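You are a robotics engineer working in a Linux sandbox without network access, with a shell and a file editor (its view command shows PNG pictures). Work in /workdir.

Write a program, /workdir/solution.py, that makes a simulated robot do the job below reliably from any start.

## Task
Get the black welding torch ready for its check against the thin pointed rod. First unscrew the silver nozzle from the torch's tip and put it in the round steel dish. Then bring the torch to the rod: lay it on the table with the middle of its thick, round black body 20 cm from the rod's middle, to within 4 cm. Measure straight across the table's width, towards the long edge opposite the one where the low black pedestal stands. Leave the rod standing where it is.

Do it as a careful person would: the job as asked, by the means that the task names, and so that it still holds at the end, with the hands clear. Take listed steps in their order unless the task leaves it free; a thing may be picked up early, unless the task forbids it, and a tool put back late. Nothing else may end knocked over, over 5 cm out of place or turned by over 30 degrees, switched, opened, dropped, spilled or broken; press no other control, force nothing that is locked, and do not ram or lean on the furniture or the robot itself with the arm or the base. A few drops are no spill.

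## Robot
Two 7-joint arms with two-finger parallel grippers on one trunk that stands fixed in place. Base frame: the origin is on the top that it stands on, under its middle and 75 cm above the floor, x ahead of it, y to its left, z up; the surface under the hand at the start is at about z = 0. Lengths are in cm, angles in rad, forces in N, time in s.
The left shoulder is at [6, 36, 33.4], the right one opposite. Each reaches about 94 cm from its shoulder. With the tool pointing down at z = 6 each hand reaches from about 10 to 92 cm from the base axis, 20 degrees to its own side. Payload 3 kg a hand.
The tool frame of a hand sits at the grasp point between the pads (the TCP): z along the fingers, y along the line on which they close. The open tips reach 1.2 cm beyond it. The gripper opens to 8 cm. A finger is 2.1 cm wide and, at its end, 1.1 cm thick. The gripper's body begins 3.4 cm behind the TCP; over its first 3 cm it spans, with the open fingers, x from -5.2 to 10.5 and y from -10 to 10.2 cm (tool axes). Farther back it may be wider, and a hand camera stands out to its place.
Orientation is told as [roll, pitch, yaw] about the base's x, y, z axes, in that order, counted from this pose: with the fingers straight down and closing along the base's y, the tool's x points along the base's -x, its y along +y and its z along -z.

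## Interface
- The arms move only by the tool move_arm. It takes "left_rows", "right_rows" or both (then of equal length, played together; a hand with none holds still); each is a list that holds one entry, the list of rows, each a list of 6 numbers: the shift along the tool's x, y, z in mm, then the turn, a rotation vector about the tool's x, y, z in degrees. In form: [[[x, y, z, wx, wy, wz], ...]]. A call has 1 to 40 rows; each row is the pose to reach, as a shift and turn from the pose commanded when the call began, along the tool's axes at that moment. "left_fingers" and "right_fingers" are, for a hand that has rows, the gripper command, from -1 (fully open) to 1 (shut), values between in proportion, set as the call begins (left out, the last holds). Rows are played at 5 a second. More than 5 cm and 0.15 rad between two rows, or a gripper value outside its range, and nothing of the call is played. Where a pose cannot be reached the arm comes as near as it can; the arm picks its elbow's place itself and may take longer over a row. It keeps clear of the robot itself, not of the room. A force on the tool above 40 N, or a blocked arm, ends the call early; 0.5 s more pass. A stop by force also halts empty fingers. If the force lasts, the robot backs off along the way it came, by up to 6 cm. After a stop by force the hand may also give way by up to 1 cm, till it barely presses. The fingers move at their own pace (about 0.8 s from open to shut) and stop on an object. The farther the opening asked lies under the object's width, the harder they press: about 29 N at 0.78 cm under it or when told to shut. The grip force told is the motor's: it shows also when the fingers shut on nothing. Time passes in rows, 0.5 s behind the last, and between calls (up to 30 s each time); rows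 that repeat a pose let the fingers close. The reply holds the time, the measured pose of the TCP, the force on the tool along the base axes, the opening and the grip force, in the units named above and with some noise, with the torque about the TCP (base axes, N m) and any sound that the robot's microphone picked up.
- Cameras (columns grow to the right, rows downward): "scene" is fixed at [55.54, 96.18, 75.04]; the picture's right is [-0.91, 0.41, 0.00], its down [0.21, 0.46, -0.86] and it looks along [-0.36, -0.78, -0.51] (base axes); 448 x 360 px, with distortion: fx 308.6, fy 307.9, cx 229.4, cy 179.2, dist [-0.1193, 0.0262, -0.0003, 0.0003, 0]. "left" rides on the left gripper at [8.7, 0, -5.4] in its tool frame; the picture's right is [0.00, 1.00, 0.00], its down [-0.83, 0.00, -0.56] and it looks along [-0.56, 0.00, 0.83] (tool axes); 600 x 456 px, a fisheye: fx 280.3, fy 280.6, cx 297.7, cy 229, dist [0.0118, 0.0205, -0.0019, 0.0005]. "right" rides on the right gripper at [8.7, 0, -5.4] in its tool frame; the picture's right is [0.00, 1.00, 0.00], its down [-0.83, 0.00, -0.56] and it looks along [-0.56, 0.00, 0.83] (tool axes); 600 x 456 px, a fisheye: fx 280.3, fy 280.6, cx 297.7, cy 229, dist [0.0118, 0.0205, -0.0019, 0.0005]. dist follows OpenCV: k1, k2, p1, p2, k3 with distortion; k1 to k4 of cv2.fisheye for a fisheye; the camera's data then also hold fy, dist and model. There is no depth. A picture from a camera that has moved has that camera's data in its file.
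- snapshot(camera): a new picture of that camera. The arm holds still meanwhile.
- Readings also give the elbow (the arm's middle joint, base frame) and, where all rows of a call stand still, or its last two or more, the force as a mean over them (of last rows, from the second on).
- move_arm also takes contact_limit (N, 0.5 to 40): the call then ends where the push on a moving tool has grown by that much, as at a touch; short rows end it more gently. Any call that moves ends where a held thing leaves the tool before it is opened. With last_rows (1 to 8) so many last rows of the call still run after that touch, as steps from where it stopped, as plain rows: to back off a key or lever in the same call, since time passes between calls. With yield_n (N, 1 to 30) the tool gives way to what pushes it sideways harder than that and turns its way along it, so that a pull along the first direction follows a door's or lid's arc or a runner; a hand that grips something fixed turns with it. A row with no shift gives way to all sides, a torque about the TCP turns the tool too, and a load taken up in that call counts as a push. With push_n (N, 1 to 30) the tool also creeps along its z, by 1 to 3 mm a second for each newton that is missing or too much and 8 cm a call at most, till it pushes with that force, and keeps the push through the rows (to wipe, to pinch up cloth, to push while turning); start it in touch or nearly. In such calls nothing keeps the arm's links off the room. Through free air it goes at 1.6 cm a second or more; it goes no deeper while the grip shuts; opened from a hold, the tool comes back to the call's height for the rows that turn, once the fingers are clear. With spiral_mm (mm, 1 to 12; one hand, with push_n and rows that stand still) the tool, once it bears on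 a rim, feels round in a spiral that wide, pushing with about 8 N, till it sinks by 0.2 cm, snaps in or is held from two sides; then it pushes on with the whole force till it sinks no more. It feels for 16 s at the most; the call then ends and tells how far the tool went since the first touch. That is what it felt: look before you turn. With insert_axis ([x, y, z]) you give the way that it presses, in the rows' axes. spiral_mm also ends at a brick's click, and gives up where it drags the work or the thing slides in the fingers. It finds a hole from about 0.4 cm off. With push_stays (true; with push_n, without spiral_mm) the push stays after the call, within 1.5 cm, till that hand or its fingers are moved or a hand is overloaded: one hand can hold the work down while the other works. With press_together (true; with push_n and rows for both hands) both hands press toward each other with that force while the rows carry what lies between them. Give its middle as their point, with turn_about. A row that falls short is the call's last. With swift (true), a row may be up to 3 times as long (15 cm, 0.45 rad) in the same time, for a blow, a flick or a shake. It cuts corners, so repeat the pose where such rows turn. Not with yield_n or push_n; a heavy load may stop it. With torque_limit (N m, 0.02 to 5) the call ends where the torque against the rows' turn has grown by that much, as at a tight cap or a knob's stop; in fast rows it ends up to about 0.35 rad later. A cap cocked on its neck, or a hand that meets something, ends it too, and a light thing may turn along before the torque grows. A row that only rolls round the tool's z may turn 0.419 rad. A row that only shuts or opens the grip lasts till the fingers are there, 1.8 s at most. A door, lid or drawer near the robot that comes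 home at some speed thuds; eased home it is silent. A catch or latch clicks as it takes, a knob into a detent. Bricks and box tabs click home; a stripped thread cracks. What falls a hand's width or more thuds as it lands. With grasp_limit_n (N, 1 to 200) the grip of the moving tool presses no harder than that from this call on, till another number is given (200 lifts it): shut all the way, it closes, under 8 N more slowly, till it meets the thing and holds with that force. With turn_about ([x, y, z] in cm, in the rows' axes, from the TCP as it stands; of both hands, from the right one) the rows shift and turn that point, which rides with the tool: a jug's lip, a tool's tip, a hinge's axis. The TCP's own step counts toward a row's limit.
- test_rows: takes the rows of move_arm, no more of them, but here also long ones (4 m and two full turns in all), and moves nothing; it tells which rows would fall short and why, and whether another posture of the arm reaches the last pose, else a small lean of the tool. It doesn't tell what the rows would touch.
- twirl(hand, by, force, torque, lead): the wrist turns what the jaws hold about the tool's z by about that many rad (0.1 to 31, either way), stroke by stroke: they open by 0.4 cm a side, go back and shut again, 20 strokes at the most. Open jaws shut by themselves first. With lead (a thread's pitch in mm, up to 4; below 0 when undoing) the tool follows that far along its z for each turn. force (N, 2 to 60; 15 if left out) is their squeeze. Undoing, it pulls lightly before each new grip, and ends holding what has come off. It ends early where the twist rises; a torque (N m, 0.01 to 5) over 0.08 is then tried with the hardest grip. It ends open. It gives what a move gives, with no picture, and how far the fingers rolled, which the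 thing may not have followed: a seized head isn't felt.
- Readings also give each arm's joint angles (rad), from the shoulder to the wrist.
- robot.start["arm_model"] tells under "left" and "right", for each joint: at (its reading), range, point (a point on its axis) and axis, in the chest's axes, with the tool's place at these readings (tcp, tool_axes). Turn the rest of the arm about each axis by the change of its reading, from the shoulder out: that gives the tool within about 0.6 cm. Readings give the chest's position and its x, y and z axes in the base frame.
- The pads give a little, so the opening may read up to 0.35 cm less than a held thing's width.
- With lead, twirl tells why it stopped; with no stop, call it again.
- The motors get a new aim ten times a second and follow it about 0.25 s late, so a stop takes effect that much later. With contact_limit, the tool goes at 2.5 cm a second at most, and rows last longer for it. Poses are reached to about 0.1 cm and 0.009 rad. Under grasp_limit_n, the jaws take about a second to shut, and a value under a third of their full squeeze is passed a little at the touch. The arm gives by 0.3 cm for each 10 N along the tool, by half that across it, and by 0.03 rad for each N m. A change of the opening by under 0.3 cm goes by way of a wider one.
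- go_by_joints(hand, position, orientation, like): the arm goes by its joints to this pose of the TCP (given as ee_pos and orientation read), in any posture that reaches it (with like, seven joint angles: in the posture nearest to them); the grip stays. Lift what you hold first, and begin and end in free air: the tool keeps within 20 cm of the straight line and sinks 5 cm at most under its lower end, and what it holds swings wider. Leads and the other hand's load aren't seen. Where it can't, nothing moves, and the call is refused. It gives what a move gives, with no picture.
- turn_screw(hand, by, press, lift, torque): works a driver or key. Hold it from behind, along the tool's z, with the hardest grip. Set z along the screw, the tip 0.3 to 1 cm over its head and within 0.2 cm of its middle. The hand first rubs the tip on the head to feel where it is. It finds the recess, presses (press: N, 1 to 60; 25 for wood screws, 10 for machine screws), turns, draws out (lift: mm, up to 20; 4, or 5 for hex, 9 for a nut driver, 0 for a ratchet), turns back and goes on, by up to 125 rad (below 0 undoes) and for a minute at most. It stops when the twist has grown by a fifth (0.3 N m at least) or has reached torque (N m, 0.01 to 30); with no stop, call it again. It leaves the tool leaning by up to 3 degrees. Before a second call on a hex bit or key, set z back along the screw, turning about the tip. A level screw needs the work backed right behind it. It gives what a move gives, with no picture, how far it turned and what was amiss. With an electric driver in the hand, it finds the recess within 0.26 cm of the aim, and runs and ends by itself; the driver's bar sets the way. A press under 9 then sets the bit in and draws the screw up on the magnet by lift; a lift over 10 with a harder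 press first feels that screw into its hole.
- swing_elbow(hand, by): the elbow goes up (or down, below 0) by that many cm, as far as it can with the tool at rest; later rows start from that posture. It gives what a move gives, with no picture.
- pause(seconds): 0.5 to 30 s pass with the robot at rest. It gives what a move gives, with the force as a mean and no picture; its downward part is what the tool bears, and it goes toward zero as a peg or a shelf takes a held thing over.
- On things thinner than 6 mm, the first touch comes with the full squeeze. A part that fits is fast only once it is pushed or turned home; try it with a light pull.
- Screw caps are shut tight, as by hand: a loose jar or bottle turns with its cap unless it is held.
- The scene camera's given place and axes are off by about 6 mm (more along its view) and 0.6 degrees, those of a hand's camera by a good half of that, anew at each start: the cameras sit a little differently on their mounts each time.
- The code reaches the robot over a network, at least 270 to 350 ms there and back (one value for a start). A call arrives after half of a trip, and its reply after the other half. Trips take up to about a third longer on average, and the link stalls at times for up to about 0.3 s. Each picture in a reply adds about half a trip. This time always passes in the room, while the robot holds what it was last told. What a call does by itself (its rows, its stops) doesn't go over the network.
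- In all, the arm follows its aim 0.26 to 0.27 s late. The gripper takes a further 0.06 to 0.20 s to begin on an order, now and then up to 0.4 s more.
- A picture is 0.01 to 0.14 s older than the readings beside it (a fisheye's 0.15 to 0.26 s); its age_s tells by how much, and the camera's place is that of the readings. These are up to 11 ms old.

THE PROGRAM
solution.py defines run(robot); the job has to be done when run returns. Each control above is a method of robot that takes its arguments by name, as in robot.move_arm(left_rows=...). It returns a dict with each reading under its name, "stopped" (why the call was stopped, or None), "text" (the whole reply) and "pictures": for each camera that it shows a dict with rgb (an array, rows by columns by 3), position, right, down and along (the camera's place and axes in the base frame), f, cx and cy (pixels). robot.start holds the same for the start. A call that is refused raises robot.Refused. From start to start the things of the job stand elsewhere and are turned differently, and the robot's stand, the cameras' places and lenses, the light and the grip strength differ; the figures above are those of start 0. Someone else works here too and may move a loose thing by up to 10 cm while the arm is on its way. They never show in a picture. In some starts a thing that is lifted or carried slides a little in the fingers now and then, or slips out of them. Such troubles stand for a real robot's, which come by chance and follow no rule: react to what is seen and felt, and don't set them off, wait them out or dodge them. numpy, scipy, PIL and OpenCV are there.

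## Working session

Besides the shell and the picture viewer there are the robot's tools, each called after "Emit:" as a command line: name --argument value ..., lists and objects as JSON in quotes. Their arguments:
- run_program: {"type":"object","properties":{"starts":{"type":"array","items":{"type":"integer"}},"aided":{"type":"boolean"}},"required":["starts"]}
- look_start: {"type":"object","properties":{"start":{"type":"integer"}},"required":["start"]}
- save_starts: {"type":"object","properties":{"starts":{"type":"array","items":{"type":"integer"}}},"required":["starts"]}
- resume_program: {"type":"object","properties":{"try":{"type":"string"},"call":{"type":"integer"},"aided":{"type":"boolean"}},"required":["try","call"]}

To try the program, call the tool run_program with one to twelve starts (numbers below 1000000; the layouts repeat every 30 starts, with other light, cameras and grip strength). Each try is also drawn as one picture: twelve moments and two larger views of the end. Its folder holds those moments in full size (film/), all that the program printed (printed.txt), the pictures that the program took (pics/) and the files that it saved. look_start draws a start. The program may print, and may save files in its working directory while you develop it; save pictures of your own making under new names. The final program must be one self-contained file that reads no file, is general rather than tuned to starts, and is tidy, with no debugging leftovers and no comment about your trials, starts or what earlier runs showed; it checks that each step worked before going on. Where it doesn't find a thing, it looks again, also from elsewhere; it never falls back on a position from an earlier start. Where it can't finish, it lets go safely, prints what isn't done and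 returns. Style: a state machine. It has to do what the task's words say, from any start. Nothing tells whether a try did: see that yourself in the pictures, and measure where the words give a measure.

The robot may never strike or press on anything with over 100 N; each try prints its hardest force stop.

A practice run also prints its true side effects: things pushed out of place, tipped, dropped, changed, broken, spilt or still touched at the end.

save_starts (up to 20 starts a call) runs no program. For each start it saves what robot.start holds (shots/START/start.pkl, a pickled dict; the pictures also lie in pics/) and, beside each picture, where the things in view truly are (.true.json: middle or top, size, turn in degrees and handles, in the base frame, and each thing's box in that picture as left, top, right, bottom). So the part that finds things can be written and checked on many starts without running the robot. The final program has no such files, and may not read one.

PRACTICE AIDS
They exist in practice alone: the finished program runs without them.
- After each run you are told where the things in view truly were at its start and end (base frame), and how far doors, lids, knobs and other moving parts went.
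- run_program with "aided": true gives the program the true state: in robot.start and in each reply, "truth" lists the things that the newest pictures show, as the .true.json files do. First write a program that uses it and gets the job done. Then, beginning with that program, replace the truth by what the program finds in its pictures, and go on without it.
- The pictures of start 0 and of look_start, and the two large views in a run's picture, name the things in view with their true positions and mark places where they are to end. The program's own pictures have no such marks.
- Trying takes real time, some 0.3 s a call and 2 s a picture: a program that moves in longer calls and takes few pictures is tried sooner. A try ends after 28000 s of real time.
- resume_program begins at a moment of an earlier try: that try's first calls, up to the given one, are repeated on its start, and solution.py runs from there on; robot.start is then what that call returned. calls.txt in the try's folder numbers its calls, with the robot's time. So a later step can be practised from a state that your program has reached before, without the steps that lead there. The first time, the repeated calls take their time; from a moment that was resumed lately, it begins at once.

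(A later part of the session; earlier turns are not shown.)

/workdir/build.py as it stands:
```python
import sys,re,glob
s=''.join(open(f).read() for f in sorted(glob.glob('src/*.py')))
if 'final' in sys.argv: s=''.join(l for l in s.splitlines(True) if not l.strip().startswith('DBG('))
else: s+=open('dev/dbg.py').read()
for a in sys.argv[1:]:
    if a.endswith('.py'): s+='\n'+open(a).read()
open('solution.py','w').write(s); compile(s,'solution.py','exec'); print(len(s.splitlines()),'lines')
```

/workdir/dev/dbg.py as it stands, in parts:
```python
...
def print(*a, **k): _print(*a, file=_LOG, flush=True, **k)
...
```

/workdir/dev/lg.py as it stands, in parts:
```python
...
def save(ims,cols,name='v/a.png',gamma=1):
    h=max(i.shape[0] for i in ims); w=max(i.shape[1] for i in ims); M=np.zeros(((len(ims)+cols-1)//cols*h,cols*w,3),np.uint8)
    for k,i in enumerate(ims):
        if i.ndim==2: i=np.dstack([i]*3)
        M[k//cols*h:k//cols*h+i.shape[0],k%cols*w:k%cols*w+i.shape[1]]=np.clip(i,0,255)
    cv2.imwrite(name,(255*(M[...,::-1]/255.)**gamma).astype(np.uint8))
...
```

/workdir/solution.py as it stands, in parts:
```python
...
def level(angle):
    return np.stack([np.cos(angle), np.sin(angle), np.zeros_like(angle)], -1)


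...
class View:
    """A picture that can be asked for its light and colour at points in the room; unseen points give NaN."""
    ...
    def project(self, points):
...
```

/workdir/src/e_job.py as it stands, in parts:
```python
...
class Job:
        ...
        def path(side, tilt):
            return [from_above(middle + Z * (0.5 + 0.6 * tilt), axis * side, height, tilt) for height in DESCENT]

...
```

Emit:
run_program --starts '[600,601,602,603,604,605,606,607,608,609,610,611]'

```text
start 600: the program ran to its end; ended at 393 s after 153 calls; force stops 0; side effects: none; picture: runs/083_start600/film.png
truly, at the start (base frame, cm): welding torch middle [48.3, -3.2, 3.9], turned 26.0 degrees; gas nozzle middle [34.1, 4.6, 1.1], turned 26.0 degrees; steel parts dish middle [20.8, 23.2, 2.1], turned 100.0 degrees; welding table top top [7.1, 7.1, 0.0], turned -45.0 degrees
truly, at the end (base frame, cm): welding torch middle [-5.9, -12.7, 3.8], turned 30.0 degrees; gas nozzle middle [22.0, 26.1, 2.4], turned -102.0 degrees; steel parts dish middle [20.8, 23.2, 2.1], turned 100.0 degrees; welding table top top [7.1, 7.1, 0.0], turned -45.0 degrees; thin pointed rod middle [15.5, -5.9, 6.9], turned -33.0 degrees

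start 601: the program ran to its end; ended at 427 s after 183 calls; force stops 0; side effects: none; picture: runs/083_start601/film.png
truly, at the start (base frame, cm): welding torch middle [51.9, -21.4, 3.9], turned -19.0 degrees; gas nozzle middle [47.4, -5.9, 1.1], turned -19.0 degrees; steel parts dish middle [48.1, 40.1, 2.1], turned -72.0 degrees; welding table top top [30.0, 15.0, 0.0], turned -90.0 degrees; contact tip middle [50.6, 40.9, 1.7], turned 33.0 degrees; contact tip middle [49.0, 40.4, 1.7], turned 28.0 degrees; contact tip middle [47.3, 39.8, 1.7], turned 23.0 degrees; contact tip middle [45.7, 39.3, 1.7], turned 18.0 degrees; thin pointed rod middle [34.0, 7.8, 6.9], turned -78.0 degrees
truly, at the end (base frame, cm): welding torch middle [15.1, -1.8, 3.8], turned 173.0 degrees; gas nozzle middle [47.5, 42.7, 2.4], turned 110.0 degrees; steel parts dish middle [48.1, 40.1, 2.1], turned -72.0 degrees; welding table top top [30.0, 15.0, 0.0], turned -90.0 degrees; thin pointed rod middle [34.0, 7.8, 6.9], turned -78.0 degrees; contact tip middle [45.7, 39.1, 1.7], turned 18.0 degrees; contact tip middle [47.4, 39.4, 1.7], turned 23.0 degrees; contact tip middle [49.0, 39.7, 1.7], turned 30.0 degrees; contact tip middle [50.3, 41.1, 1.7], turned 33.0 degrees
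Trouble: the left arm was stopped: stopped (left hand): the held thing left the tool; the commanded pose is now the measured one

start 602: the program ran to its end; ended at 337 s after 143 calls; force stops 0; side effects: none; picture: runs/083_start602/film.png
truly, at the start (base frame, cm): welding torch middle [51.9, -26.4, 3.9], turned -19.0 degrees; gas nozzle middle [47.4, -10.9, 1.1], turned -19.0 degrees; steel parts dish middle [49.1, 41.7, 2.1], turned 82.0 degrees; welding table top top [30.0, 10.0, 0.0], turned -90.0 degrees; contact tip middle [51.6, 41.4, 1.7], turned 172.0 degrees; contact tip middle [49.9, 41.6, 1.7], turned 177.0 degrees; contact tip middle [48.2, 41.8, 1.7], turned -178.0 degrees; contact tip middle [46.5, 42.1, 1.7], turned -173.0 degrees; thin pointed rod middle [33.1, -3.0, 6.9], turned -78.0 degrees
truly, at the end (base frame, cm): welding torch middle [19.3, 4.6, 3.8], turned -57.0 degrees; gas nozzle middle [50.5, 44.5, 2.4], turned 54.0 degrees; steel parts dish middle [49.1, 41.7, 2.1], turned 82.0 degrees; welding table top top [30.0, 10.0, 0.0], turned -90.0 degrees; thin pointed rod middle [33.1, -3.0, 6.9], turned -78.0 degrees; contact tip middle [46.5, 42.1, 1.7], turned -173.0 degrees; contact tip middle [48.2, 41.8, 1.7], turned -178.0 degrees; contact tip middle [49.9, 41.6, 1.7], turned 177.0 degrees

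start 603: the program ran to its end; ended at 345 s after 145 calls; force stops 0; side effects: none; picture: runs/083_start603/film.png
truly, at the start (base frame, cm): welding torch middle [51.9, -26.4, 3.9], turned -19.0 degrees; gas nozzle middle [47.4, -10.9, 1.1], turned -19.0 degrees; steel parts dish middle [57.5, 9.4, 2.1], turned -112.0 degrees; welding table top top [30.0, 10.0, 0.0], turned -90.0 degrees; contact tip middle [56.8, 9.7, 1.7], turned -17.0 degrees; contact tip middle [55.2, 10.3, 1.7], turned -22.0 degrees; contact tip middle [58.3, 9.1, 1.7], turned -12.0 degrees; contact tip middle [59.9, 8.4, 1.7], turned -7.0 degrees; thin pointed rod middle [30.4, -13.8, 6.9], turned -78.0 degrees
truly, at the end (base frame, cm): welding torch middle [18.5, -9.9, 3.8], turned -84.0 degrees; gas nozzle middle [59.0, 11.4, 2.4], turned -110.0 degrees; steel parts dish middle [57.5, 9.4, 2.1], turned -112.0 degrees; welding table top top [30.0, 10.0, 0.0], turned -90.0 degrees; thin pointed rod middle [30.4, -13.8, 6.9], turned -78.0 degrees

start 604: the program ran to its end; ended at 341 s after 141 calls; force stops 0; side effects: none; picture: runs/083_start604/film.png
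truly, at the start (base frame, cm): welding torch middle [51.9, -26.4, 3.9], turned -19.0 degrees; gas nozzle middle [47.4, -10.9, 1.1], turned -19.0 degrees; steel parts dish middle [28.6, 25.9, 2.1], turned -159.0 degrees; welding table top top [30.0, 10.0, 0.0], turned -90.0 degrees; thin pointed rod middle [31.5, -5.4, 6.9], turned -78.0 degrees; contact tip middle [29.5, 23.4, 1.7], turned -54.0 degrees; contact tip middle [28.9, 25.0, 1.7], turned -59.0 degrees; contact tip middle [28.3, 26.6, 1.7], turned -64.0 degrees
truly, at the end (base frame, cm): welding torch middle [19.4, -0.7, 3.8], turned -72.0 degrees; gas nozzle middle [31.0, 27.2, 2.4], turned -162.0 degrees; steel parts dish middle [28.8, 25.9, 2.1], turned -158.0 degrees; welding table top top [30.0, 10.0, 0.0], turned -90.0 degrees; thin pointed rod middle [31.5, -5.4, 6.9], turned -78.0 degrees; contact tip middle [29.8, 23.4, 1.7], turned -54.0 degrees; contact tip middle [29.2, 25.0, 1.7], turned -58.0 degrees; contact tip middle [28.6, 26.6, 1.7], turned -63.0 degrees; contact tip middle [27.9, 28.2, 1.7], turned -68.0 degrees

start 605: the program ran to its end; ended at 337 s after 150 calls; force stops 2, the hardest at 40 N; side effects: none; picture: runs/083_start605/film.png
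truly, at the start (base frame, cm): welding torch middle [51.9, -21.4, 3.9], turned -19.0 degrees; gas nozzle middle [47.4, -5.9, 1.1], turned -19.0 degrees; steel parts dish middle [57.5, 8.6, 2.1], turned -80.0 degrees; welding table top top [30.0, 15.0, 0.0], turned -90.0 degrees; contact tip middle [58.4, 8.8, 1.7], turned 20.0 degrees; contact tip middle [56.7, 8.5, 1.7], turned 15.0 degrees; contact tip middle [60.1, 9.1, 1.7], turned 25.0 degrees; contact tip middle [55.0, 8.2, 1.7], turned 10.0 degrees; thin pointed rod middle [29.7, 2.1, 6.9], turned -78.0 degrees
truly, at the end (base frame, cm): welding torch middle [10.2, -6.6, 3.8], turned 152.0 degrees; gas nozzle middle [58.3, 5.4, 2.4], turned -80.0 degrees; steel parts dish middle [57.5, 8.6, 2.1], turned -80.0 degrees; welding table top top [30.0, 15.0, 0.0], turned -90.0 degrees; thin pointed rod middle [29.7, 2.1, 6.9], turned -78.0 degrees

start 606: the program ran to its end; ended at 353 s after 152 calls; force stops 0; side effects: none; picture: runs/083_start606/film.png
truly, at the start (base frame, cm): welding torch middle [51.9, -26.4, 3.9], turned -19.0 degrees; gas nozzle middle [47.4, -10.9, 1.1], turned -19.0 degrees; steel parts dish middle [43.0, 18.5, 2.1], turned 103.0 degrees; welding table top top [30.0, 10.0, 0.0], turned -90.0 degrees; contact tip middle [45.4, 19.1, 1.7], turned -167.0 degrees; contact tip middle [43.8, 18.7, 1.7], turned -162.0 degrees; contact tip middle [42.1, 18.3, 1.7], turned -157.0 degrees; contact tip middle [40.5, 17.9, 1.7], turned -152.0 degrees; thin pointed rod middle [31.1, 4.1, 6.9], turned -78.0 degrees
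truly, at the end (base frame, cm): welding torch middle [14.5, -4.2, 3.8], turned 176.0 degrees; gas nozzle middle [44.0, 15.4, 2.4], turned -74.0 degrees; steel parts dish middle [43.0, 18.5, 2.1], turned 103.0 degrees; welding table top top [30.0, 10.0, 0.0], turned -90.0 degrees; contact tip middle [45.4, 19.1, 1.7], turned -167.0 degrees; contact tip middle [43.8, 18.7, 1.7], turned -162.0 degrees; contact tip middle [42.1, 18.3, 1.7], turned -157.0 degrees; contact tip middle [40.5, 17.9, 1.7], turned -152.0 degrees

start 607: the program ran to its end; ended at 322 s after 142 calls; force stops 0; side effects: none; picture: runs/083_start607/film.png
truly, at the start (base frame, cm): welding torch middle [51.9, -26.4, 3.9], turned -19.0 degrees; gas nozzle middle [47.4, -10.9, 1.1], turned -19.0 degrees; steel parts dish middle [55.3, 32.3, 2.1], turned 152.0 degrees; welding table top top [30.0, 10.0, 0.0], turned -90.0 degrees; contact tip middle [54.1, 30.0, 1.7], turned -103.0 degrees; contact tip middle [54.9, 31.5, 1.7], turned -108.0 degrees; contact tip middle [55.7, 33.0, 1.7], turned -113.0 degrees; contact tip middle [56.5, 34.5, 1.7], turned -118.0 degrees; thin pointed rod middle [37.5, 3.0, 6.9], turned -78.0 degrees
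truly, at the end (base frame, cm): welding torch middle [24.8, 8.5, 6.5], turned -64.0 degrees; gas nozzle middle [59.3, 30.2, 2.4], turned -30.0 degrees; steel parts dish middle [55.3, 32.3, 2.1], turned 152.0 degrees; welding table top top [30.0, 10.0, 0.0], turned -90.0 degrees; contact tip middle [54.1, 30.0, 1.7], turned -103.0 degrees; contact tip middle [54.9, 31.5, 1.7], turned -108.0 degrees; contact tip middle [55.7, 33.0, 1.7], turned -113.0 degrees; contact tip middle [56.5, 34.5, 1.7], turned -118.0 degrees
Trouble: the right arm was stopped: stopped in row 35 (right hand): the held thing left the tool; the commanded pose is now the measured one

start 608: the program ran to its end; ended at 326 s after 138 calls; force stops 0; side effects: none; picture: runs/083_start608/film.png
truly, at the start (base frame, cm): welding torch middle [51.9, -21.4, 3.9], turned -19.0 degrees; gas nozzle middle [47.4, -5.9, 1.1], turned -19.0 degrees; steel parts dish middle [42.9, 43.0, 2.1], turned 178.0 degrees; welding table top top [30.0, 15.0, 0.0], turned -90.0 degrees; contact tip middle [42.8, 40.4, 1.7], turned -77.0 degrees; contact tip middle [42.9, 42.1, 1.7], turned -82.0 degrees; thin pointed rod middle [31.0, -11.7, 6.9], turned -78.0 degrees; contact tip middle [42.9, 43.8, 1.7], turned -87.0 degrees
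truly, at the end (base frame, cm): welding torch middle [18.3, -7.3, 5.5], turned -84.0 degrees; gas nozzle middle [45.8, 43.3, 2.4], turned -5.0 degrees; steel parts dish middle [42.9, 43.0, 2.1], turned 178.0 degrees; welding table top top [30.0, 15.0, 0.0], turned -90.0 degrees; thin pointed rod middle [31.0, -11.7, 6.9], turned -78.0 degrees; contact tip middle [42.8, 40.4, 1.7], turned -77.0 degrees; contact tip middle [42.9, 42.1, 1.7], turned -82.0 degrees; contact tip middle [42.9, 43.8, 1.7], turned -87.0 degrees; contact tip middle [43.0, 45.5, 1.7], turned -92.0 degrees

start 609: the program ran to its end; ended at 369 s after 155 calls; force stops 0; side effects: none; picture: runs/083_start609/film.png
truly, at the start (base frame, cm): welding torch middle [51.9, -26.4, 3.9], turned -19.0 degrees; gas nozzle middle [47.4, -10.9, 1.1], turned -19.0 degrees; steel parts dish middle [60.2, 2.4, 2.1], turned -84.0 degrees; welding table top top [30.0, 10.0, 0.0], turned -90.0 degrees; contact tip middle [62.8, 2.7, 1.7], turned 21.0 degrees; contact tip middle [61.1, 2.5, 1.7], turned 16.0 degrees; contact tip middle [59.4, 2.3, 1.7], turned 11.0 degrees; contact tip middle [57.7, 2.1, 1.7], turned 6.0 degrees
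truly, at the end (base frame, cm): welding torch middle [14.5, 7.8, 3.2], turned -153.0 degrees; gas nozzle middle [60.6, -0.7, 2.4], turned -85.0 degrees; steel parts dish middle [60.2, 2.4, 2.1], turned -84.0 degrees; welding table top top [30.0, 10.0, 0.0], turned -90.0 degrees; thin pointed rod middle [28.8, 14.4, 6.9], turned -78.0 degrees

start 610: the program ran to its end; ended at 352 s after 146 calls; force stops 0; side effects: none; picture: runs/083_start610/film.png
truly, at the start (base frame, cm): welding torch middle [51.9, -31.4, 3.9], turned -19.0 degrees; gas nozzle middle [47.4, -15.9, 1.1], turned -19.0 degrees; steel parts dish middle [40.3, 37.4, 2.1], turned -74.0 degrees; welding table top top [30.0, 5.0, 0.0], turned -90.0 degrees; thin pointed rod middle [39.9, -1.8, 6.9], turned -78.0 degrees
truly, at the end (base frame, cm): welding torch middle [25.1, 5.7, 3.8], turned -53.0 degrees; gas nozzle middle [39.4, 39.8, 2.4], turned -75.0 degrees; steel parts dish middle [40.3, 37.4, 2.1], turned -74.0 degrees; welding table top top [30.0, 5.0, 0.0], turned -90.0 degrees; thin pointed rod middle [39.9, -1.8, 6.9], turned -78.0 degrees; contact tip middle [37.9, 36.7, 1.7], turned 16.0 degrees; contact tip middle [39.5, 37.2, 1.7], turned 21.0 degrees; contact tip middle [41.2, 37.7, 1.7], turned 26.0 degrees; contact tip middle [42.8, 38.1, 1.7], turned 31.0 degrees

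start 611: the program ran to its end; ended at 555 s after 247 calls; force stops 0; side effects: none; picture: runs/083_start611/film.png
truly, at the start (base frame, cm): welding torch middle [51.9, -31.4, 3.9], turned -19.0 degrees; gas nozzle middle [47.4, -15.9, 1.1], turned -19.0 degrees; steel parts dish middle [50.8, 13.8, 2.1], turned -68.0 degrees; welding table top top [30.0, 5.0, 0.0], turned -90.0 degrees; contact tip middle [53.2, 14.8, 1.7], turned 37.0 degrees; contact tip middle [51.6, 14.1, 1.7], turned 32.0 degrees; contact tip middle [50.1, 13.5, 1.7], turned 27.0 degrees; contact tip middle [48.5, 12.8, 1.7], turned 22.0 degrees; thin pointed rod middle [37.6, -1.1, 6.9], turned -78.0 degrees
truly, at the end (base frame, cm): welding torch middle [19.6, 8.0, 4.6], turned -168.0 degrees; gas nozzle middle [52.4, 11.1, 2.4], turned -70.0 degrees; steel parts dish middle [50.8, 13.8, 2.1], turned -68.0 degrees; welding table top top [30.0, 5.0, 0.0], turned -90.0 degrees; thin pointed rod middle [37.6, -1.1, 6.9], turned -78.0 degrees; contact tip middle [48.5, 12.8, 1.7], turned 22.0 degrees; contact tip middle [51.6, 14.1, 1.7], turned 32.0 degrees; contact tip middle [53.2, 14.8, 1.7], turned 37.0 degrees
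Trouble: the right arm was stopped: stopped in row 15 (right hand): the held thing left the tool; the commanded pose is now the measured one
Trouble: the right arm finds no free way
```

```bash
cd /workdir && cat > dev/ev.py <<'E'
import numpy as np, sys
# start: torch centre x,y,z,yaw ; nozzle x,y,z ; dish x,y ; rod x,y
def ev(rows):
    for s,(tx,ty,tz,yaw),(nx,ny,nz),(dx,dy),(rx,ry) in rows:
        h=np.radians(yaw+130.6); c,sn=np.cos(h),np.sin(h)
        b=np.array([tx,ty])-np.array([c*8.5+sn*3.4, sn*8.5-c*3.4])
        a=np.array([-1,0.]) if s%30 else np.array([-1,-1])/2**.5
        g=np.array([rx,ry])+20*a
        d=b-np.array([rx,ry])
        print(s,'miss %.1f'%np.linalg.norm(b-g),'across %.1f along %.1f dist %.1f'%(d@a,d@[-a[1],a[0]],np.linalg.norm(d)),'z',tz,'| nozzle %.1f from dish middle z %.1f'%(np.hypot(nx-dx,ny-dy),nz))
E
python3 - <<'E'
import sys; sys.path.insert(0,'/workdir/dev')
from ev import ev
ev([(600,(-5.9,-12.7,3.8,30),(22,26.1,2.4),(20.8,23.2),(15.5,-5.9)),
(601,(15.1,-1.8,3.8,173),(47.5,42.7,2.4),(48.1,40.1),(34,7.8)),
(602,(19.3,4.6,3.8,-57),(50.5,44.5,2.4),(49.1,41.7),(33.1,-3)),
(603,(18.5,-9.9,3.8,-84),(59,11.4,2.4),(57.5,9.4),(30.4,-13.8)),
(604,(19.4,-0.7,3.8,-72),(31,27.2,2.4),(28.8,25.9),(31.5,-5.4)),
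(605,(10.2,-6.6,3.8,152),(58.3,5.4,2.4),(57.5,8.6),(29.7,2.1)),
(606,(14.5,-4.2,3.8,176),(44,15.4,2.4),(43,18.5),(31.1,4.1)),
(607,(24.8,8.5,6.5,-64),(59.3,30.2,2.4),(55.3,32.3),(37.5,3)),
(608,(18.3,-7.3,5.5,-84),(45.8,43.3,2.4),(42.9,43),(31,-11.7)),
(609,(14.5,7.8,3.2,-153),(60.6,-0.7,2.4),(60.2,2.4),(28.8,14.4)),
(610,(25.1,5.7,3.8,-53),(39.4,39.8,2.4),(40.3,37.4),(39.9,-1.8)),
(611,(19.6,8.0,4.6,-168),(52.4,11.1,2.4),(50.8,13.8),(37.6,-1.1))])
E
tail -n 30 runs/083_start607/calls.txt | cut -c1-170
```

```text
600 miss 1.4 across 19.3 along -1.2 dist 19.4 z 3.8 | nozzle 3.1 from dish middle z 2.4
601 miss 1.0 across 20.8 along 0.6 dist 20.8 z 3.8 | nozzle 2.7 from dish middle z 2.4
602 miss 0.7 across 19.5 along -0.4 dist 19.5 z 3.8 | nozzle 3.1 from dish middle z 2.4
603 miss 0.2 across 20.2 along -0.1 dist 20.2 z 3.8 | nozzle 2.5 from dish middle z 2.4
604 miss 1.0 across 19.4 along 0.8 dist 19.4 z 3.8 | nozzle 2.6 from dish middle z 2.4
605 miss 2.0 across 18.0 along -0.3 dist 18.0 z 3.8 | nozzle 3.3 from dish middle z 2.4
606 miss 1.2 across 18.9 along -0.6 dist 18.9 z 3.8 | nozzle 3.3 from dish middle z 2.4
607 miss 1.2 across 19.2 along 1.0 dist 19.2 z 6.5 | nozzle 4.5 from dish middle z 2.4
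608 miss 1.2 across 21.0 along -0.6 dist 21.0 z 5.5 | nozzle 2.9 from dish middle z 2.4
609 miss 0.9 across 20.9 along 0.2 dist 20.9 z 3.2 | nozzle 3.1 from dish middle z 2.4
610 miss 0.1 across 19.9 along 0.1 dist 19.9 z 3.8 | nozzle 2.6 from dish middle z 2.4
611 miss 17.2 across 22.7 along -17.0 dist 28.3 z 4.6 | nozzle 3.1 from dish middle z 2.4
113 253.5 s move_arm
114 253.8 s snapshot
115 258.9 s move_arm
116 261.1 s move_arm
117 262.9 s move_arm
118 264.5 s move_arm
119 264.9 s snapshot
120 266.4 s move_arm
121 266.8 s snapshot
122 269.7 s go_by_joints
123 270.0 s snapshot
124 272.9 s go_by_joints
125 273.2 s snapshot
126 273.7 s snapshot
127 276.8 s go_by_joints
128 287.3 s test_rows
129 290.0 s move_arm
130 300.1 s move_arm
131 302.4 s pause
132 304.6 s move_arm
133 305.0 s test_rows
134 311.0 s move_arm
135 311.5 s snapshot
136 315.1 s go_by_joints
137 315.4 s snapshot
138 317.6 s go_by_joints
139 317.9 s snapshot
140 321.1 s go_by_joints
141 321.4 s snapshot
142 321.9 s snapshot
```

View /workdir/runs/083_start607/film.png

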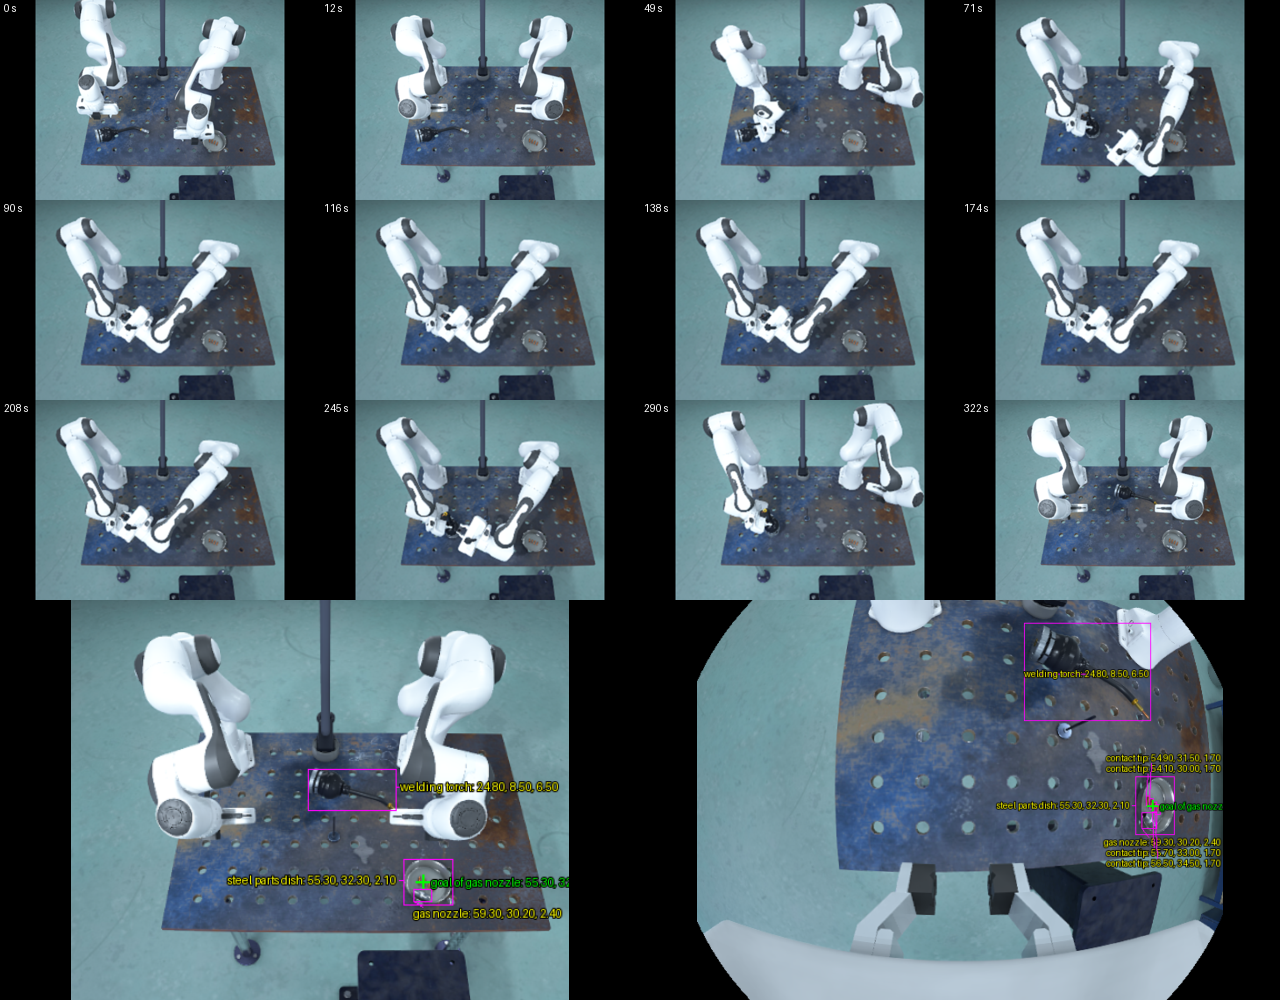

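View /workdir/runs/083_start611/film.png

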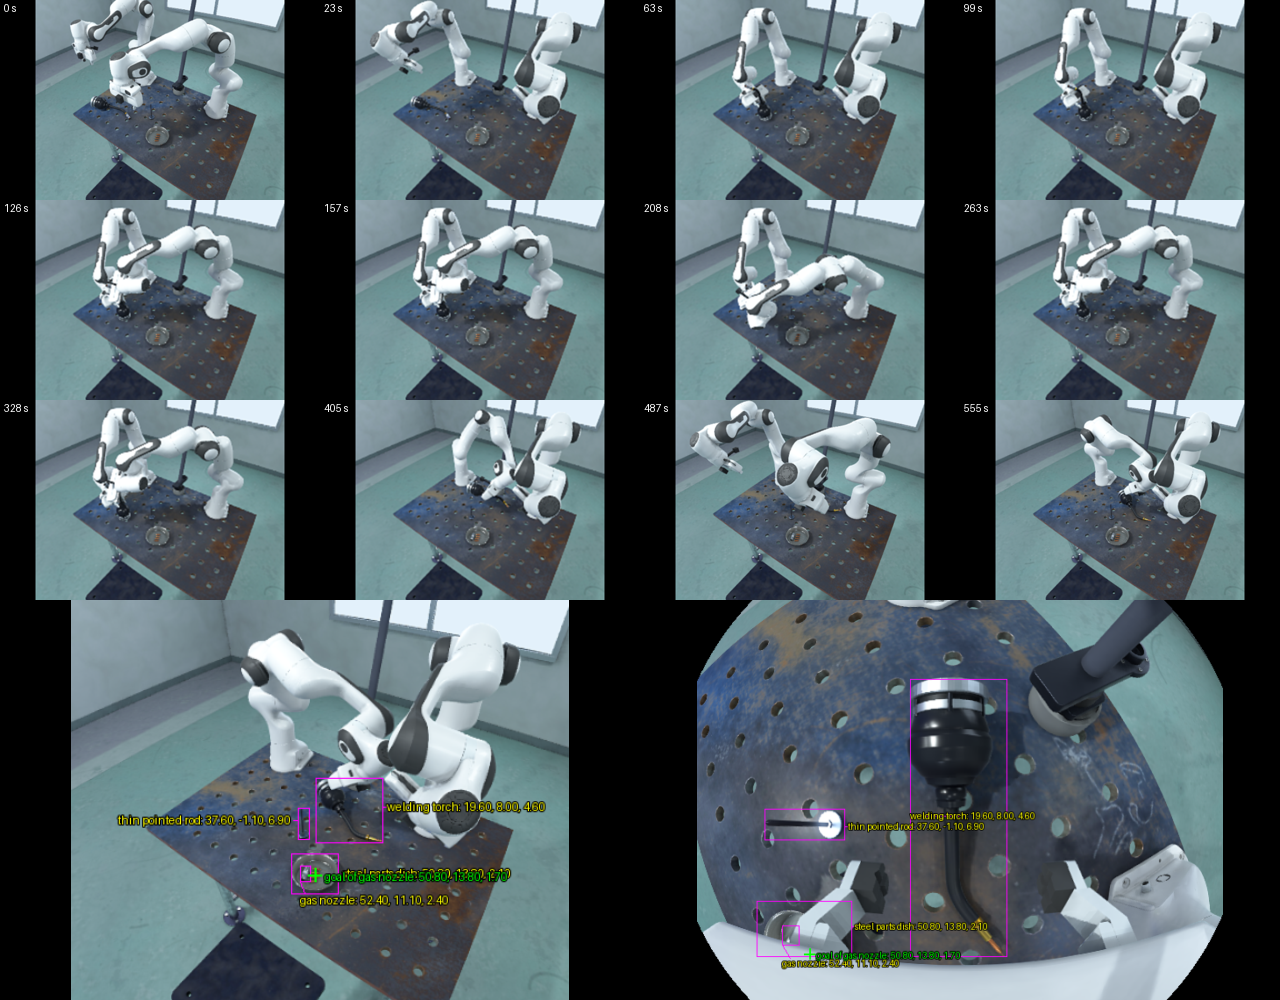

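```bash
cd /workdir && tail -n 122 runs/083_start611/calls.txt | awk '{printf "%s %s %s | ", $1,$2,$4}'; echo; cat runs/083_start611/printed.txt; ls runs/083_start611/pics | tail -20
```

```text
118 267.2 move_arm | 119 269.7 move_arm | 120 272.0 move_arm | 121 274.4 move_arm | 122 275.8 move_arm | 123 278.9 move_arm | 124 281.3 move_arm | 125 283.5 move_arm | 126 285.9 move_arm | 127 287.4 move_arm | 128 290.2 move_arm | 129 291.6 move_arm | 130 293.1 move_arm | 131 295.6 move_arm | 132 297.9 move_arm | 133 300.3 move_arm | 134 301.7 move_arm | 135 304.4 move_arm | 136 306.8 move_arm | 137 309.0 move_arm | 138 311.4 move_arm | 139 312.8 move_arm | 140 315.5 move_arm | 141 317.9 move_arm | 142 320.1 move_arm | 143 322.6 move_arm | 144 324.0 move_arm | 145 325.4 move_arm | 146 326.8 move_arm | 147 328.2 move_arm | 148 331.3 move_arm | 149 333.7 move_arm | 150 335.9 move_arm | 151 338.4 move_arm | 152 339.8 move_arm | 153 341.2 move_arm | 154 342.6 move_arm | 155 344.1 move_arm | 156 345.5 move_arm | 157 349.1 move_arm | 158 351.7 move_arm | 159 355.1 go_by_joints | 160 355.3 snapshot | 161 358.6 go_by_joints | 162 360.5 move_arm | 163 360.8 snapshot | 164 366.1 move_arm | 165 368.1 move_arm | 166 369.9 move_arm | 167 371.6 move_arm | 168 371.8 snapshot | 169 373.4 move_arm | 170 373.7 snapshot | 171 376.2 go_by_joints | 172 376.5 snapshot | 173 379.4 go_by_joints | 174 379.7 snapshot | 175 380.2 snapshot | 176 383.2 go_by_joints | 177 394.6 test_rows | 178 397.2 move_arm | 179 404.6 move_arm | 180 410.1 move_arm | 181 411.5 move_arm | 182 412.9 move_arm | 183 414.3 move_arm | 184 415.8 move_arm | 185 417.2 move_arm | 186 418.6 move_arm | 187 420.0 move_arm | 188 421.4 move_arm | 189 422.9 move_arm | 190 424.3 move_arm | 191 425.7 move_arm | 192 427.1 move_arm | 193 428.6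 move_arm | 194 430.0 move_arm | 195 438.1 move_arm | 196 440.4 pause | 197 442.6 move_arm | 198 445.0 go_by_joints | 199 445.3 snapshot | 200 448.8 go_by_joints | 201 449.1 snapshot | 202 452.2 go_by_joints | 203 452.4 snapshot | 204 456.7 go_by_joints | 205 457.0 snapshot | 206 457.5 snapshot | 207 466.1 go_by_joints | 208 468.3 move_arm | 209 472.5 pause | 210 474.8 go_by_joints | 211 475.1 snapshot | 212 478.6 go_by_joints | 213 478.8 snapshot | 214 482.5 go_by_joints | 215 482.8 snapshot | 216 486.1 go_by_joints | 217 486.3 snapshot | 218 486.8 snapshot | 219 494.6 go_by_joints | 220 496.4 move_arm | 221 499.5 go_by_joints | 222 499.8 snapshot | 223 501.6 move_arm | 224 501.9 snapshot | 225 507.1 move_arm | 226 509.3 move_arm | 227 519.5 test_rows | 228 522.3 move_arm | 229 529.5 move_arm | 230 537.5 move_arm | 231 539.0 move_arm | 232 540.4 move_arm | 233 543.5 move_arm | 234 546.7 move_arm | 235 547.0 test_rows | 236 553.2 move_arm | 237 553.5 snapshot | 238 554.2 snapshot | 239 554.6 snapshot | 
Trouble: the right arm was stopped: stopped in row 15 (right hand): the held thing left the tool; the commanded pose is now the measured one
Trouble: the right arm finds no free way
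255_left.json
255_left.png
257_right.json
257_right.png
260_left.json
260_left.png
262_right.json
262_right.png
263_scene.json
263_scene.png
269_right.json
269_right.png
271_right.json
271_right.png
286_right.json
286_right.png
287_left.json
287_left.png
288_scene.json
288_scene.png
```

```bash
cd /workdir && cat > dev/endview.py <<'E'
import sys, glob, json, numpy as np, cv2
sys.path.insert(0,'/workdir')
from PIL import Image
import importlib.util
spec=importlib.util.spec_from_file_location('S','/workdir/solution.py'); S=importlib.util.module_from_spec(spec); spec.loader.exec_module(S)
def load(f):
    j=json.load(open(f.replace('.png','.json'))); j['rgb']=np.array(Image.open(f).convert('RGB')); return j
def tile(run,s,rod):
    f=sorted(glob.glob(f'/workdir/runs/{run}_start{s}/pics/*_right.png'))[-1]
    p=load(f); v=S.View(p)
    a=np.array([-1,0,0.]) if s%30 else np.array([-1,-1,0])/2**.5
    g=np.array([*rod,4.9])+20*a
    img=p['rgb'].copy()
    c=v.project(g+4*S.level(np.linspace(0,6.283,40))).astype(np.int32)
    cv2.polylines(img,[c],True,(0,255,0),1); u=v.project(g).astype(int); cv2.drawMarker(img,tuple(map(int,u)),(0,255,0),cv2.MARKER_CROSS,8)
    w=int(np.clip(np.ptp(c,axis=0).max()*1.6,60,150))
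    pad=np.pad(img,((200,200),(200,200),(0,0)))
    t=cv2.resize(pad[u[1]+200-w:u[1]+200+w,u[0]+200-w:u[0]+200+w],(280,280)); cv2.putText(t,str(s),(4,18),0,0.6,(255,255,0),2)
    return t
def sheet(run,rods,out,n=4):
    T=[tile(run,s,r) for s,r in rods.items()]
    while len(T)%n: T.append(T[0]*0)
    Image.fromarray(np.vstack([np.hstack(T[i:i+n]) for i in range(0,len(T),n)])).save(out)
E
head -c 600 runs/083_start611/pics/286_right.json; echo; python3 - <<'E'
import sys; sys.path.insert(0,'/workdir/dev')
from endview import *
sheet('083',{600:(15.5,-5.9),601:(34,7.8),602:(33.1,-3),603:(30.4,-13.8),604:(31.5,-5.4),605:(29.7,2.1),606:(31.1,4.1),607:(37.5,3),608:(31,-11.7),609:(28.8,14.4),610:(39.9,-1.8),611:(37.6,-1.1)},'/workdir/v/end083.png')
E
```

```text
{"position": [21.77, 7.43, 31.73], "right": [-0.8672, 0.498, 0.0036], "down": [0.4956, 0.8634, -0.0943], "along": [-0.05, -0.08, -0.9956], "f": 280.3, "cx": 297.7, "cy": 229.0, "fy": 280.6, "dist": [0.0118, 0.0205, -0.0019, 0.0005], "model": "fisheye", "age_s": 0.232}
```

View /workdir/v/end083.png

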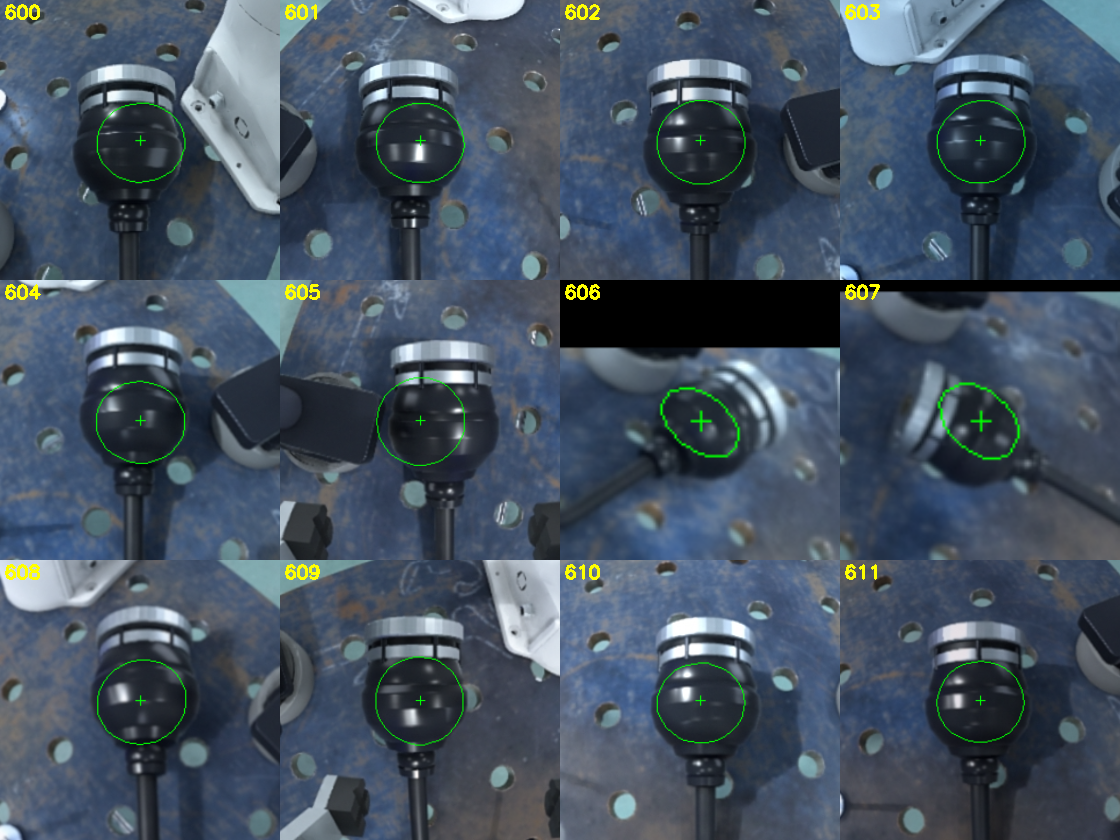

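```bash
cd /workdir && cp solution.py /tmp/final_083.py && cp -r src /tmp/src_083 && python3 build.py
```

```text
1421 lines
```

Emit:
run_program --starts '[611,605,601]' --aided true

```text
start 611: the program ran to its end; ended at 333 s after 143 calls; force stops 0; side effects: none; picture: runs/084_start611/film.png
truly, at the start (base frame, cm): welding torch middle [51.9, -31.4, 3.9], turned -19.0 degrees; gas nozzle middle [47.4, -15.9, 1.1], turned -19.0 degrees; steel parts dish middle [50.8, 13.8, 2.1], turned -68.0 degrees; welding table top top [30.0, 5.0, 0.0], turned -90.0 degrees; contact tip middle [53.2, 14.8, 1.7], turned 37.0 degrees; contact tip middle [51.6, 14.1, 1.7], turned 32.0 degrees; contact tip middle [50.1, 13.5, 1.7], turned 27.0 degrees; contact tip middle [48.5, 12.8, 1.7], turned 22.0 degrees; thin pointed rod middle [37.6, -1.1, 6.9], turned -78.0 degrees
truly, at the end (base frame, cm): welding torch middle [22.8, 5.9, 3.8], turned -50.0 degrees; gas nozzle middle [53.3, 11.1, 2.4], turned -68.0 degrees; steel parts dish middle [50.8, 13.8, 2.1], turned -68.0 degrees; welding table top top [30.0, 5.0, 0.0], turned -90.0 degrees; thin pointed rod middle [37.6, -1.1, 6.9], turned -78.0 degrees; contact tip middle [48.5, 12.8, 1.7], turned 22.0 degrees; contact tip middle [50.1, 13.5, 1.7], turned 27.0 degrees; contact tip middle [51.6, 14.1, 1.7], turned 32.0 degrees; contact tip middle [53.2, 14.8, 1.7], turned 37.0 degrees
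    check [18.2  -1.94  4.9   1.41  1.76  1.42  0.  ] [37.85 -1.24  0.  ] 0.55

start 605: the program ran to its end; ended at 339 s after 147 calls; force stops 1, the hardest at 40 N; side effects: none; picture: runs/084_start605/film.png
truly, at the start (base frame, cm): welding torch middle [51.9, -21.4, 3.9], turned -19.0 degrees; gas nozzle middle [47.4, -5.9, 1.1], turned -19.0 degrees; steel parts dish middle [57.5, 8.6, 2.1], turned -80.0 degrees; welding table top top [30.0, 15.0, 0.0], turned -90.0 degrees; contact tip middle [58.4, 8.8, 1.7], turned 20.0 degrees; contact tip middle [56.7, 8.5, 1.7], turned 15.0 degrees; contact tip middle [60.1, 9.1, 1.7], turned 25.0 degrees; contact tip middle [55.0, 8.2, 1.7], turned 10.0 degrees; thin pointed rod middle [29.7, 2.1, 6.9], turned -78.0 degrees
truly, at the end (base frame, cm): welding torch middle [12.1, -5.4, 5.5], turned 161.0 degrees; gas nozzle middle [58.2, 5.7, 2.4], turned -80.0 degrees; steel parts dish middle [57.5, 8.6, 2.1], turned -80.0 degrees; welding table top top [30.0, 15.0, 0.0], turned -90.0 degrees; thin pointed rod middle [29.7, 2.1, 6.9], turned -78.0 degrees
    check [11.81  3.86  4.9  -1.15  1.76  1.43  0.  ] [29.67  2.29  0.  ] 2.83

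start 601: the program ran to its end; ended at 325 s after 141 calls; force stops 0; side effects: none; picture: runs/084_start601/film.png
truly, at the start (base frame, cm): welding torch middle [51.9, -21.4, 3.9], turned -19.0 degrees; gas nozzle middle [47.4, -5.9, 1.1], turned -19.0 degrees; steel parts dish middle [48.1, 40.1, 2.1], turned -72.0 degrees; welding table top top [30.0, 15.0, 0.0], turned -90.0 degrees; contact tip middle [50.6, 40.9, 1.7], turned 33.0 degrees; contact tip middle [49.0, 40.4, 1.7], turned 28.0 degrees; contact tip middle [47.3, 39.8, 1.7], turned 23.0 degrees; contact tip middle [45.7, 39.3, 1.7], turned 18.0 degrees; thin pointed rod middle [34.0, 7.8, 6.9], turned -78.0 degrees
truly, at the end (base frame, cm): welding torch middle [15.9, -1.4, 3.8], turned 175.0 degrees; gas nozzle middle [49.2, 37.4, 2.4], turned -70.0 degrees; steel parts dish middle [48.1, 40.1, 2.1], turned -71.0 degrees; welding table top top [30.0, 15.0, 0.0], turned -90.0 degrees; thin pointed rod middle [34.0, 7.8, 6.9], turned -78.0 degrees; contact tip middle [45.7, 39.3, 1.7], turned 19.0 degrees; contact tip middle [47.3, 39.8, 1.7], turned 24.0 degrees; contact tip middle [49.0, 40.4, 1.7], turned 29.0 degrees; contact tip middle [50.6, 40.9, 1.7], turned 34.0 degrees
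    check [13.85  7.27  4.9  -0.95  1.76  1.42  0.  ] [33.95  7.85  0.  ] 0.24
```

```bash
cd /workdir && grep -n "stop " runs/084_start605/log.txt | cut -c1-200; grep -n -B4 -A6 "stop " runs/084_start605/log.txt | cut -c1-180 | tail -40; cat > solution.py <<'E'
import numpy as np
from scipy.spatial.transform import Rotation
def show(r): print(r['clock'], r['right_ee_pos'], r['right_orientation'], r['right_force'], r['right_moment'], r['right_gripper_width'], r['right_grip_force'], r.get('stopped'))
def run(robot):
    r=robot.start; show(r)
    robot.snapshot(camera='right'); robot.snapshot(camera='scene')
    for _ in range(8):
        R=Rotation.from_euler('xyz',r['right_orientation']).as_matrix()@np.diag([-1.,1,-1])
        missing=-1-r['right_force'][2]
        s=-np.array([0,0,1.])*np.clip(0.03*missing,-0.4,0.4)@R*10
        r=robot.move_arm(right_rows=[[[*s,0,0,0]]*3]); show(r)
    robot.snapshot(camera='right')
E
```

```text
22:    stop 16 move_arm stopped in row 19 (right hand): the force on the tool changed by as much as was asked; the
30:    stop 21 move_arm stopped in row 17 (right hand): the force on the tool changed by as much as was asked; the
122:    stop 138 move_arm stopped in row 29 (right hand): the force on the tool changed by as much as was asked; the
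126:    stop 141 move_arm stopped in row 1 (right hand): the force on the tool passed its limit at 40 N (the reading
18-    reach left 6 margin 0.91 room 19.0 [ 0.33  0.24 -0.22  1.47  0.19  1.98  0.11] [ 0.14 -0.05 -0.37  1.97  0.26  2.04 -0.42]
19-    reach right 0 margin 0.44 room 11.5 [-0.13  0.24  0.31  1.49  0.1   1.96  0.19] [-0.07  0.05  0.81  2.38 -0.8   1.19 -0.73]
20-    sight [ 52.34 -30.58   4.9    1.97   1.76   1.42   0.  ] 0.67 moved [ 0.4  -0.03  0.    0.  ]
21-    sight [ 52.23 -30.55   4.9    1.97   1.76   1.42   0.  ] 0.5 moved [-0.11  0.03  0.    0.  ]
22:    stop 16 move_arm stopped in row 19 (right hand): the force on the tool changed by as much as was asked; the
23-    at nut [-0.17  0.03 -0.11] [ 1.9 -0.2  1. ]
24-    shut [-0.62  2.07  1.48] 3.64 30.0
25-== stand_torch call 17 t 36.7
26-    carry [[51.1, -26.1, 10.5, 2.0, 1.3], [50.0, -24.6, 10.5, 2.0, 0.9], [48.7, -20.5, 10.2, 1.6, 0.0]] [ 48.09 -18.99   6.65   1.55   0.     1.42   0.  ] score -2.28 307
27-    test every row is i h
28-    lifted [ -1.5   0.4 -13.3] [ 0.   -0.62  0.  ] 3.64
29-    carried [  0.5   0.3 -13.5] [-0.02 -0.   -0.01] 3.64
30:    stop 21 move_arm stopped in row 17 (right hand): the force on the tool changed by as much as was asked; the
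31-    touched [-0.03 -0.02 -0.29] [  0.6  -0.3 -13.3] 3.64
32-      bear [  0.6  -0.3 -13.3] [ 48.06 -19.01  12.96]
33-      bear [-3.7 -1.3  2.7] [ 48.03 -19.08  12.94]
34-      bear [-2.  -0.2 -2.2] [ 48.03 -19.08  12.93]
35-== meet_nozzle call 24 t 64.8
36-    reach left 0 margin 0.44 room 5.1 [ 0.12 -0.05 -0.35  1.97  0.26  2.04 -0.42] [0.08 0.68 0.23 1.73 1.51 1.66 1.46]
--
118-    carry [[46.1, -16.0, 11.5, 0.5, 0.9], [29.3, -13.2, 10.5, -0.1, 1.8], [19.4, 3.5, 8.7, -1.3, 1.8]] [12.06  3.05  4.9  -1.14  1.76  1.42  0.01] score -12.1 92
119-    test every row is i h
120-    lifted [ -0.6   0.5 -11.8] [-0.02 -0.07 -0.  ] 3.63
121-    carried [ -0.5   0.1 -12.4] [ 0.02 -0.68  0.02] 3.63
122:    stop 138 move_arm stopped in row 29 (right hand): the force on the tool changed by as much as was asked; the
123-    touched [-0.02 -0.02 -0.1 ] [  0.6   0.  -11.6] 3.65
124-      bear [  0.6   0.  -11.6] [14.76 -2.85  3.57]
125-      bear [ 0.  -0.7  2.1] [14.74 -2.84  3.5 ]
126:    stop 141 move_arm stopped in row 1 (right hand): the force on the tool passed its limit at 40 N (the reading
127-    back off right [0.1, 0.1, 0.1, 0.4]
128-    test every row is i h
129-== check call 144 t 337.3
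130-      TRUE welding torch [12.1 -5.4  5.5] 161.0 84
131-    sight [11.81  3.86  4.9  -1.15  1.76  1.43  0.  ] 0.64 moved [-0.25  0.81  0.   -0.02]
132-      fit [29.4  1.8  0. ] 0.92 0.36
```

Emit:
resume_program --try "083_start611" --call 180 --aided true

```text
start 611: the program ran to its end; ended at 416 s after 11 calls; force stops 0; side effects: none; picture: runs/085_start611/film.png
truly, at the start (base frame, cm): welding torch middle [51.9, -31.4, 3.9], turned -19.0 degrees; gas nozzle middle [47.4, -15.9, 1.1], turned -19.0 degrees; steel parts dish middle [50.8, 13.8, 2.1], turned -68.0 degrees; welding table top top [30.0, 5.0, 0.0], turned -90.0 degrees; contact tip middle [53.2, 14.8, 1.7], turned 37.0 degrees; contact tip middle [51.6, 14.1, 1.7], turned 32.0 degrees; contact tip middle [50.1, 13.5, 1.7], turned 27.0 degrees; contact tip middle [48.5, 12.8, 1.7], turned 22.0 degrees; thin pointed rod middle [37.6, -1.1, 6.9], turned -78.0 degrees
truly, at the end (base frame, cm): welding torch middle [48.5, -1.4, 8.4], turned -87.0 degrees; gas nozzle middle [50.7, 14.7, 10.4], turned -76.0 degrees; steel parts dish middle [50.8, 13.8, 2.1], turned -68.0 degrees; welding table top top [30.0, 5.0, 0.0], turned -90.0 degrees; thin pointed rod middle [37.6, -1.1, 6.9], turned -78.0 degrees; contact tip middle [48.5, 12.8, 1.7], turned 22.0 degrees; contact tip middle [50.1, 13.4, 1.7], turned 27.0 degrees; contact tip middle [51.6, 14.1, 1.7], turned 32.0 degrees; contact tip middle [53.2, 14.7, 1.7], turned 37.0 degrees
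402.8 [20.09, 4.28, 6.78] [0.018, 0.764, 1.496] [-0.1, 0.1, 0.6] [0.02, -0.01, -0.02] 0.0 15.1 None
405.1 [20.09, 4.28, 6.78] [0.018, 0.764, 1.496] [0.4, -0.4, -0.1] [0.0, 0.01, 0.02] 0.0 15.3 None
406.6 [20.01, 4.23, 6.87] [0.018, 0.764, 1.496] [-0.2, 0.4, 0.3] [0.04, -0.01, 0.01] 0.0 14.4 None
408.0 [20.02, 4.23, 6.87] [0.018, 0.764, 1.496] [-0.1, 0.8, 0.0] [-0.02, 0.0, 0.0] 0.0 15.0 None
409.4 [20.02, 4.23, 6.87] [0.018, 0.764, 1.496] [0.4, 0.3, 0.0] [0.0, 0.07, 0.0] 0.0 15.0 None
410.8 [20.02, 4.23, 6.87] [0.018, 0.764, 1.496] [0.8, -0.2, -0.2] [0.0, -0.03, 0.0] 0.0 15.1 None
412.2 [19.92, 4.2, 6.97] [0.018, 0.764, 1.496] [0.2, -0.2, 0.2] [0.0, -0.01, 0.0] 0.0 15.1 None
413.7 [19.92, 4.2, 6.97] [0.018, 0.764, 1.496] [-0.3, 0.7, 0.1] [-0.01, 0.01, 0.01] 0.0 15.6 None
415.1 [19.92, 4.2, 6.97] [0.018, 0.764, 1.496] [0.4, -0.2, -0.1] [0.0, 0.01, 0.0] 0.0 14.8 None
```

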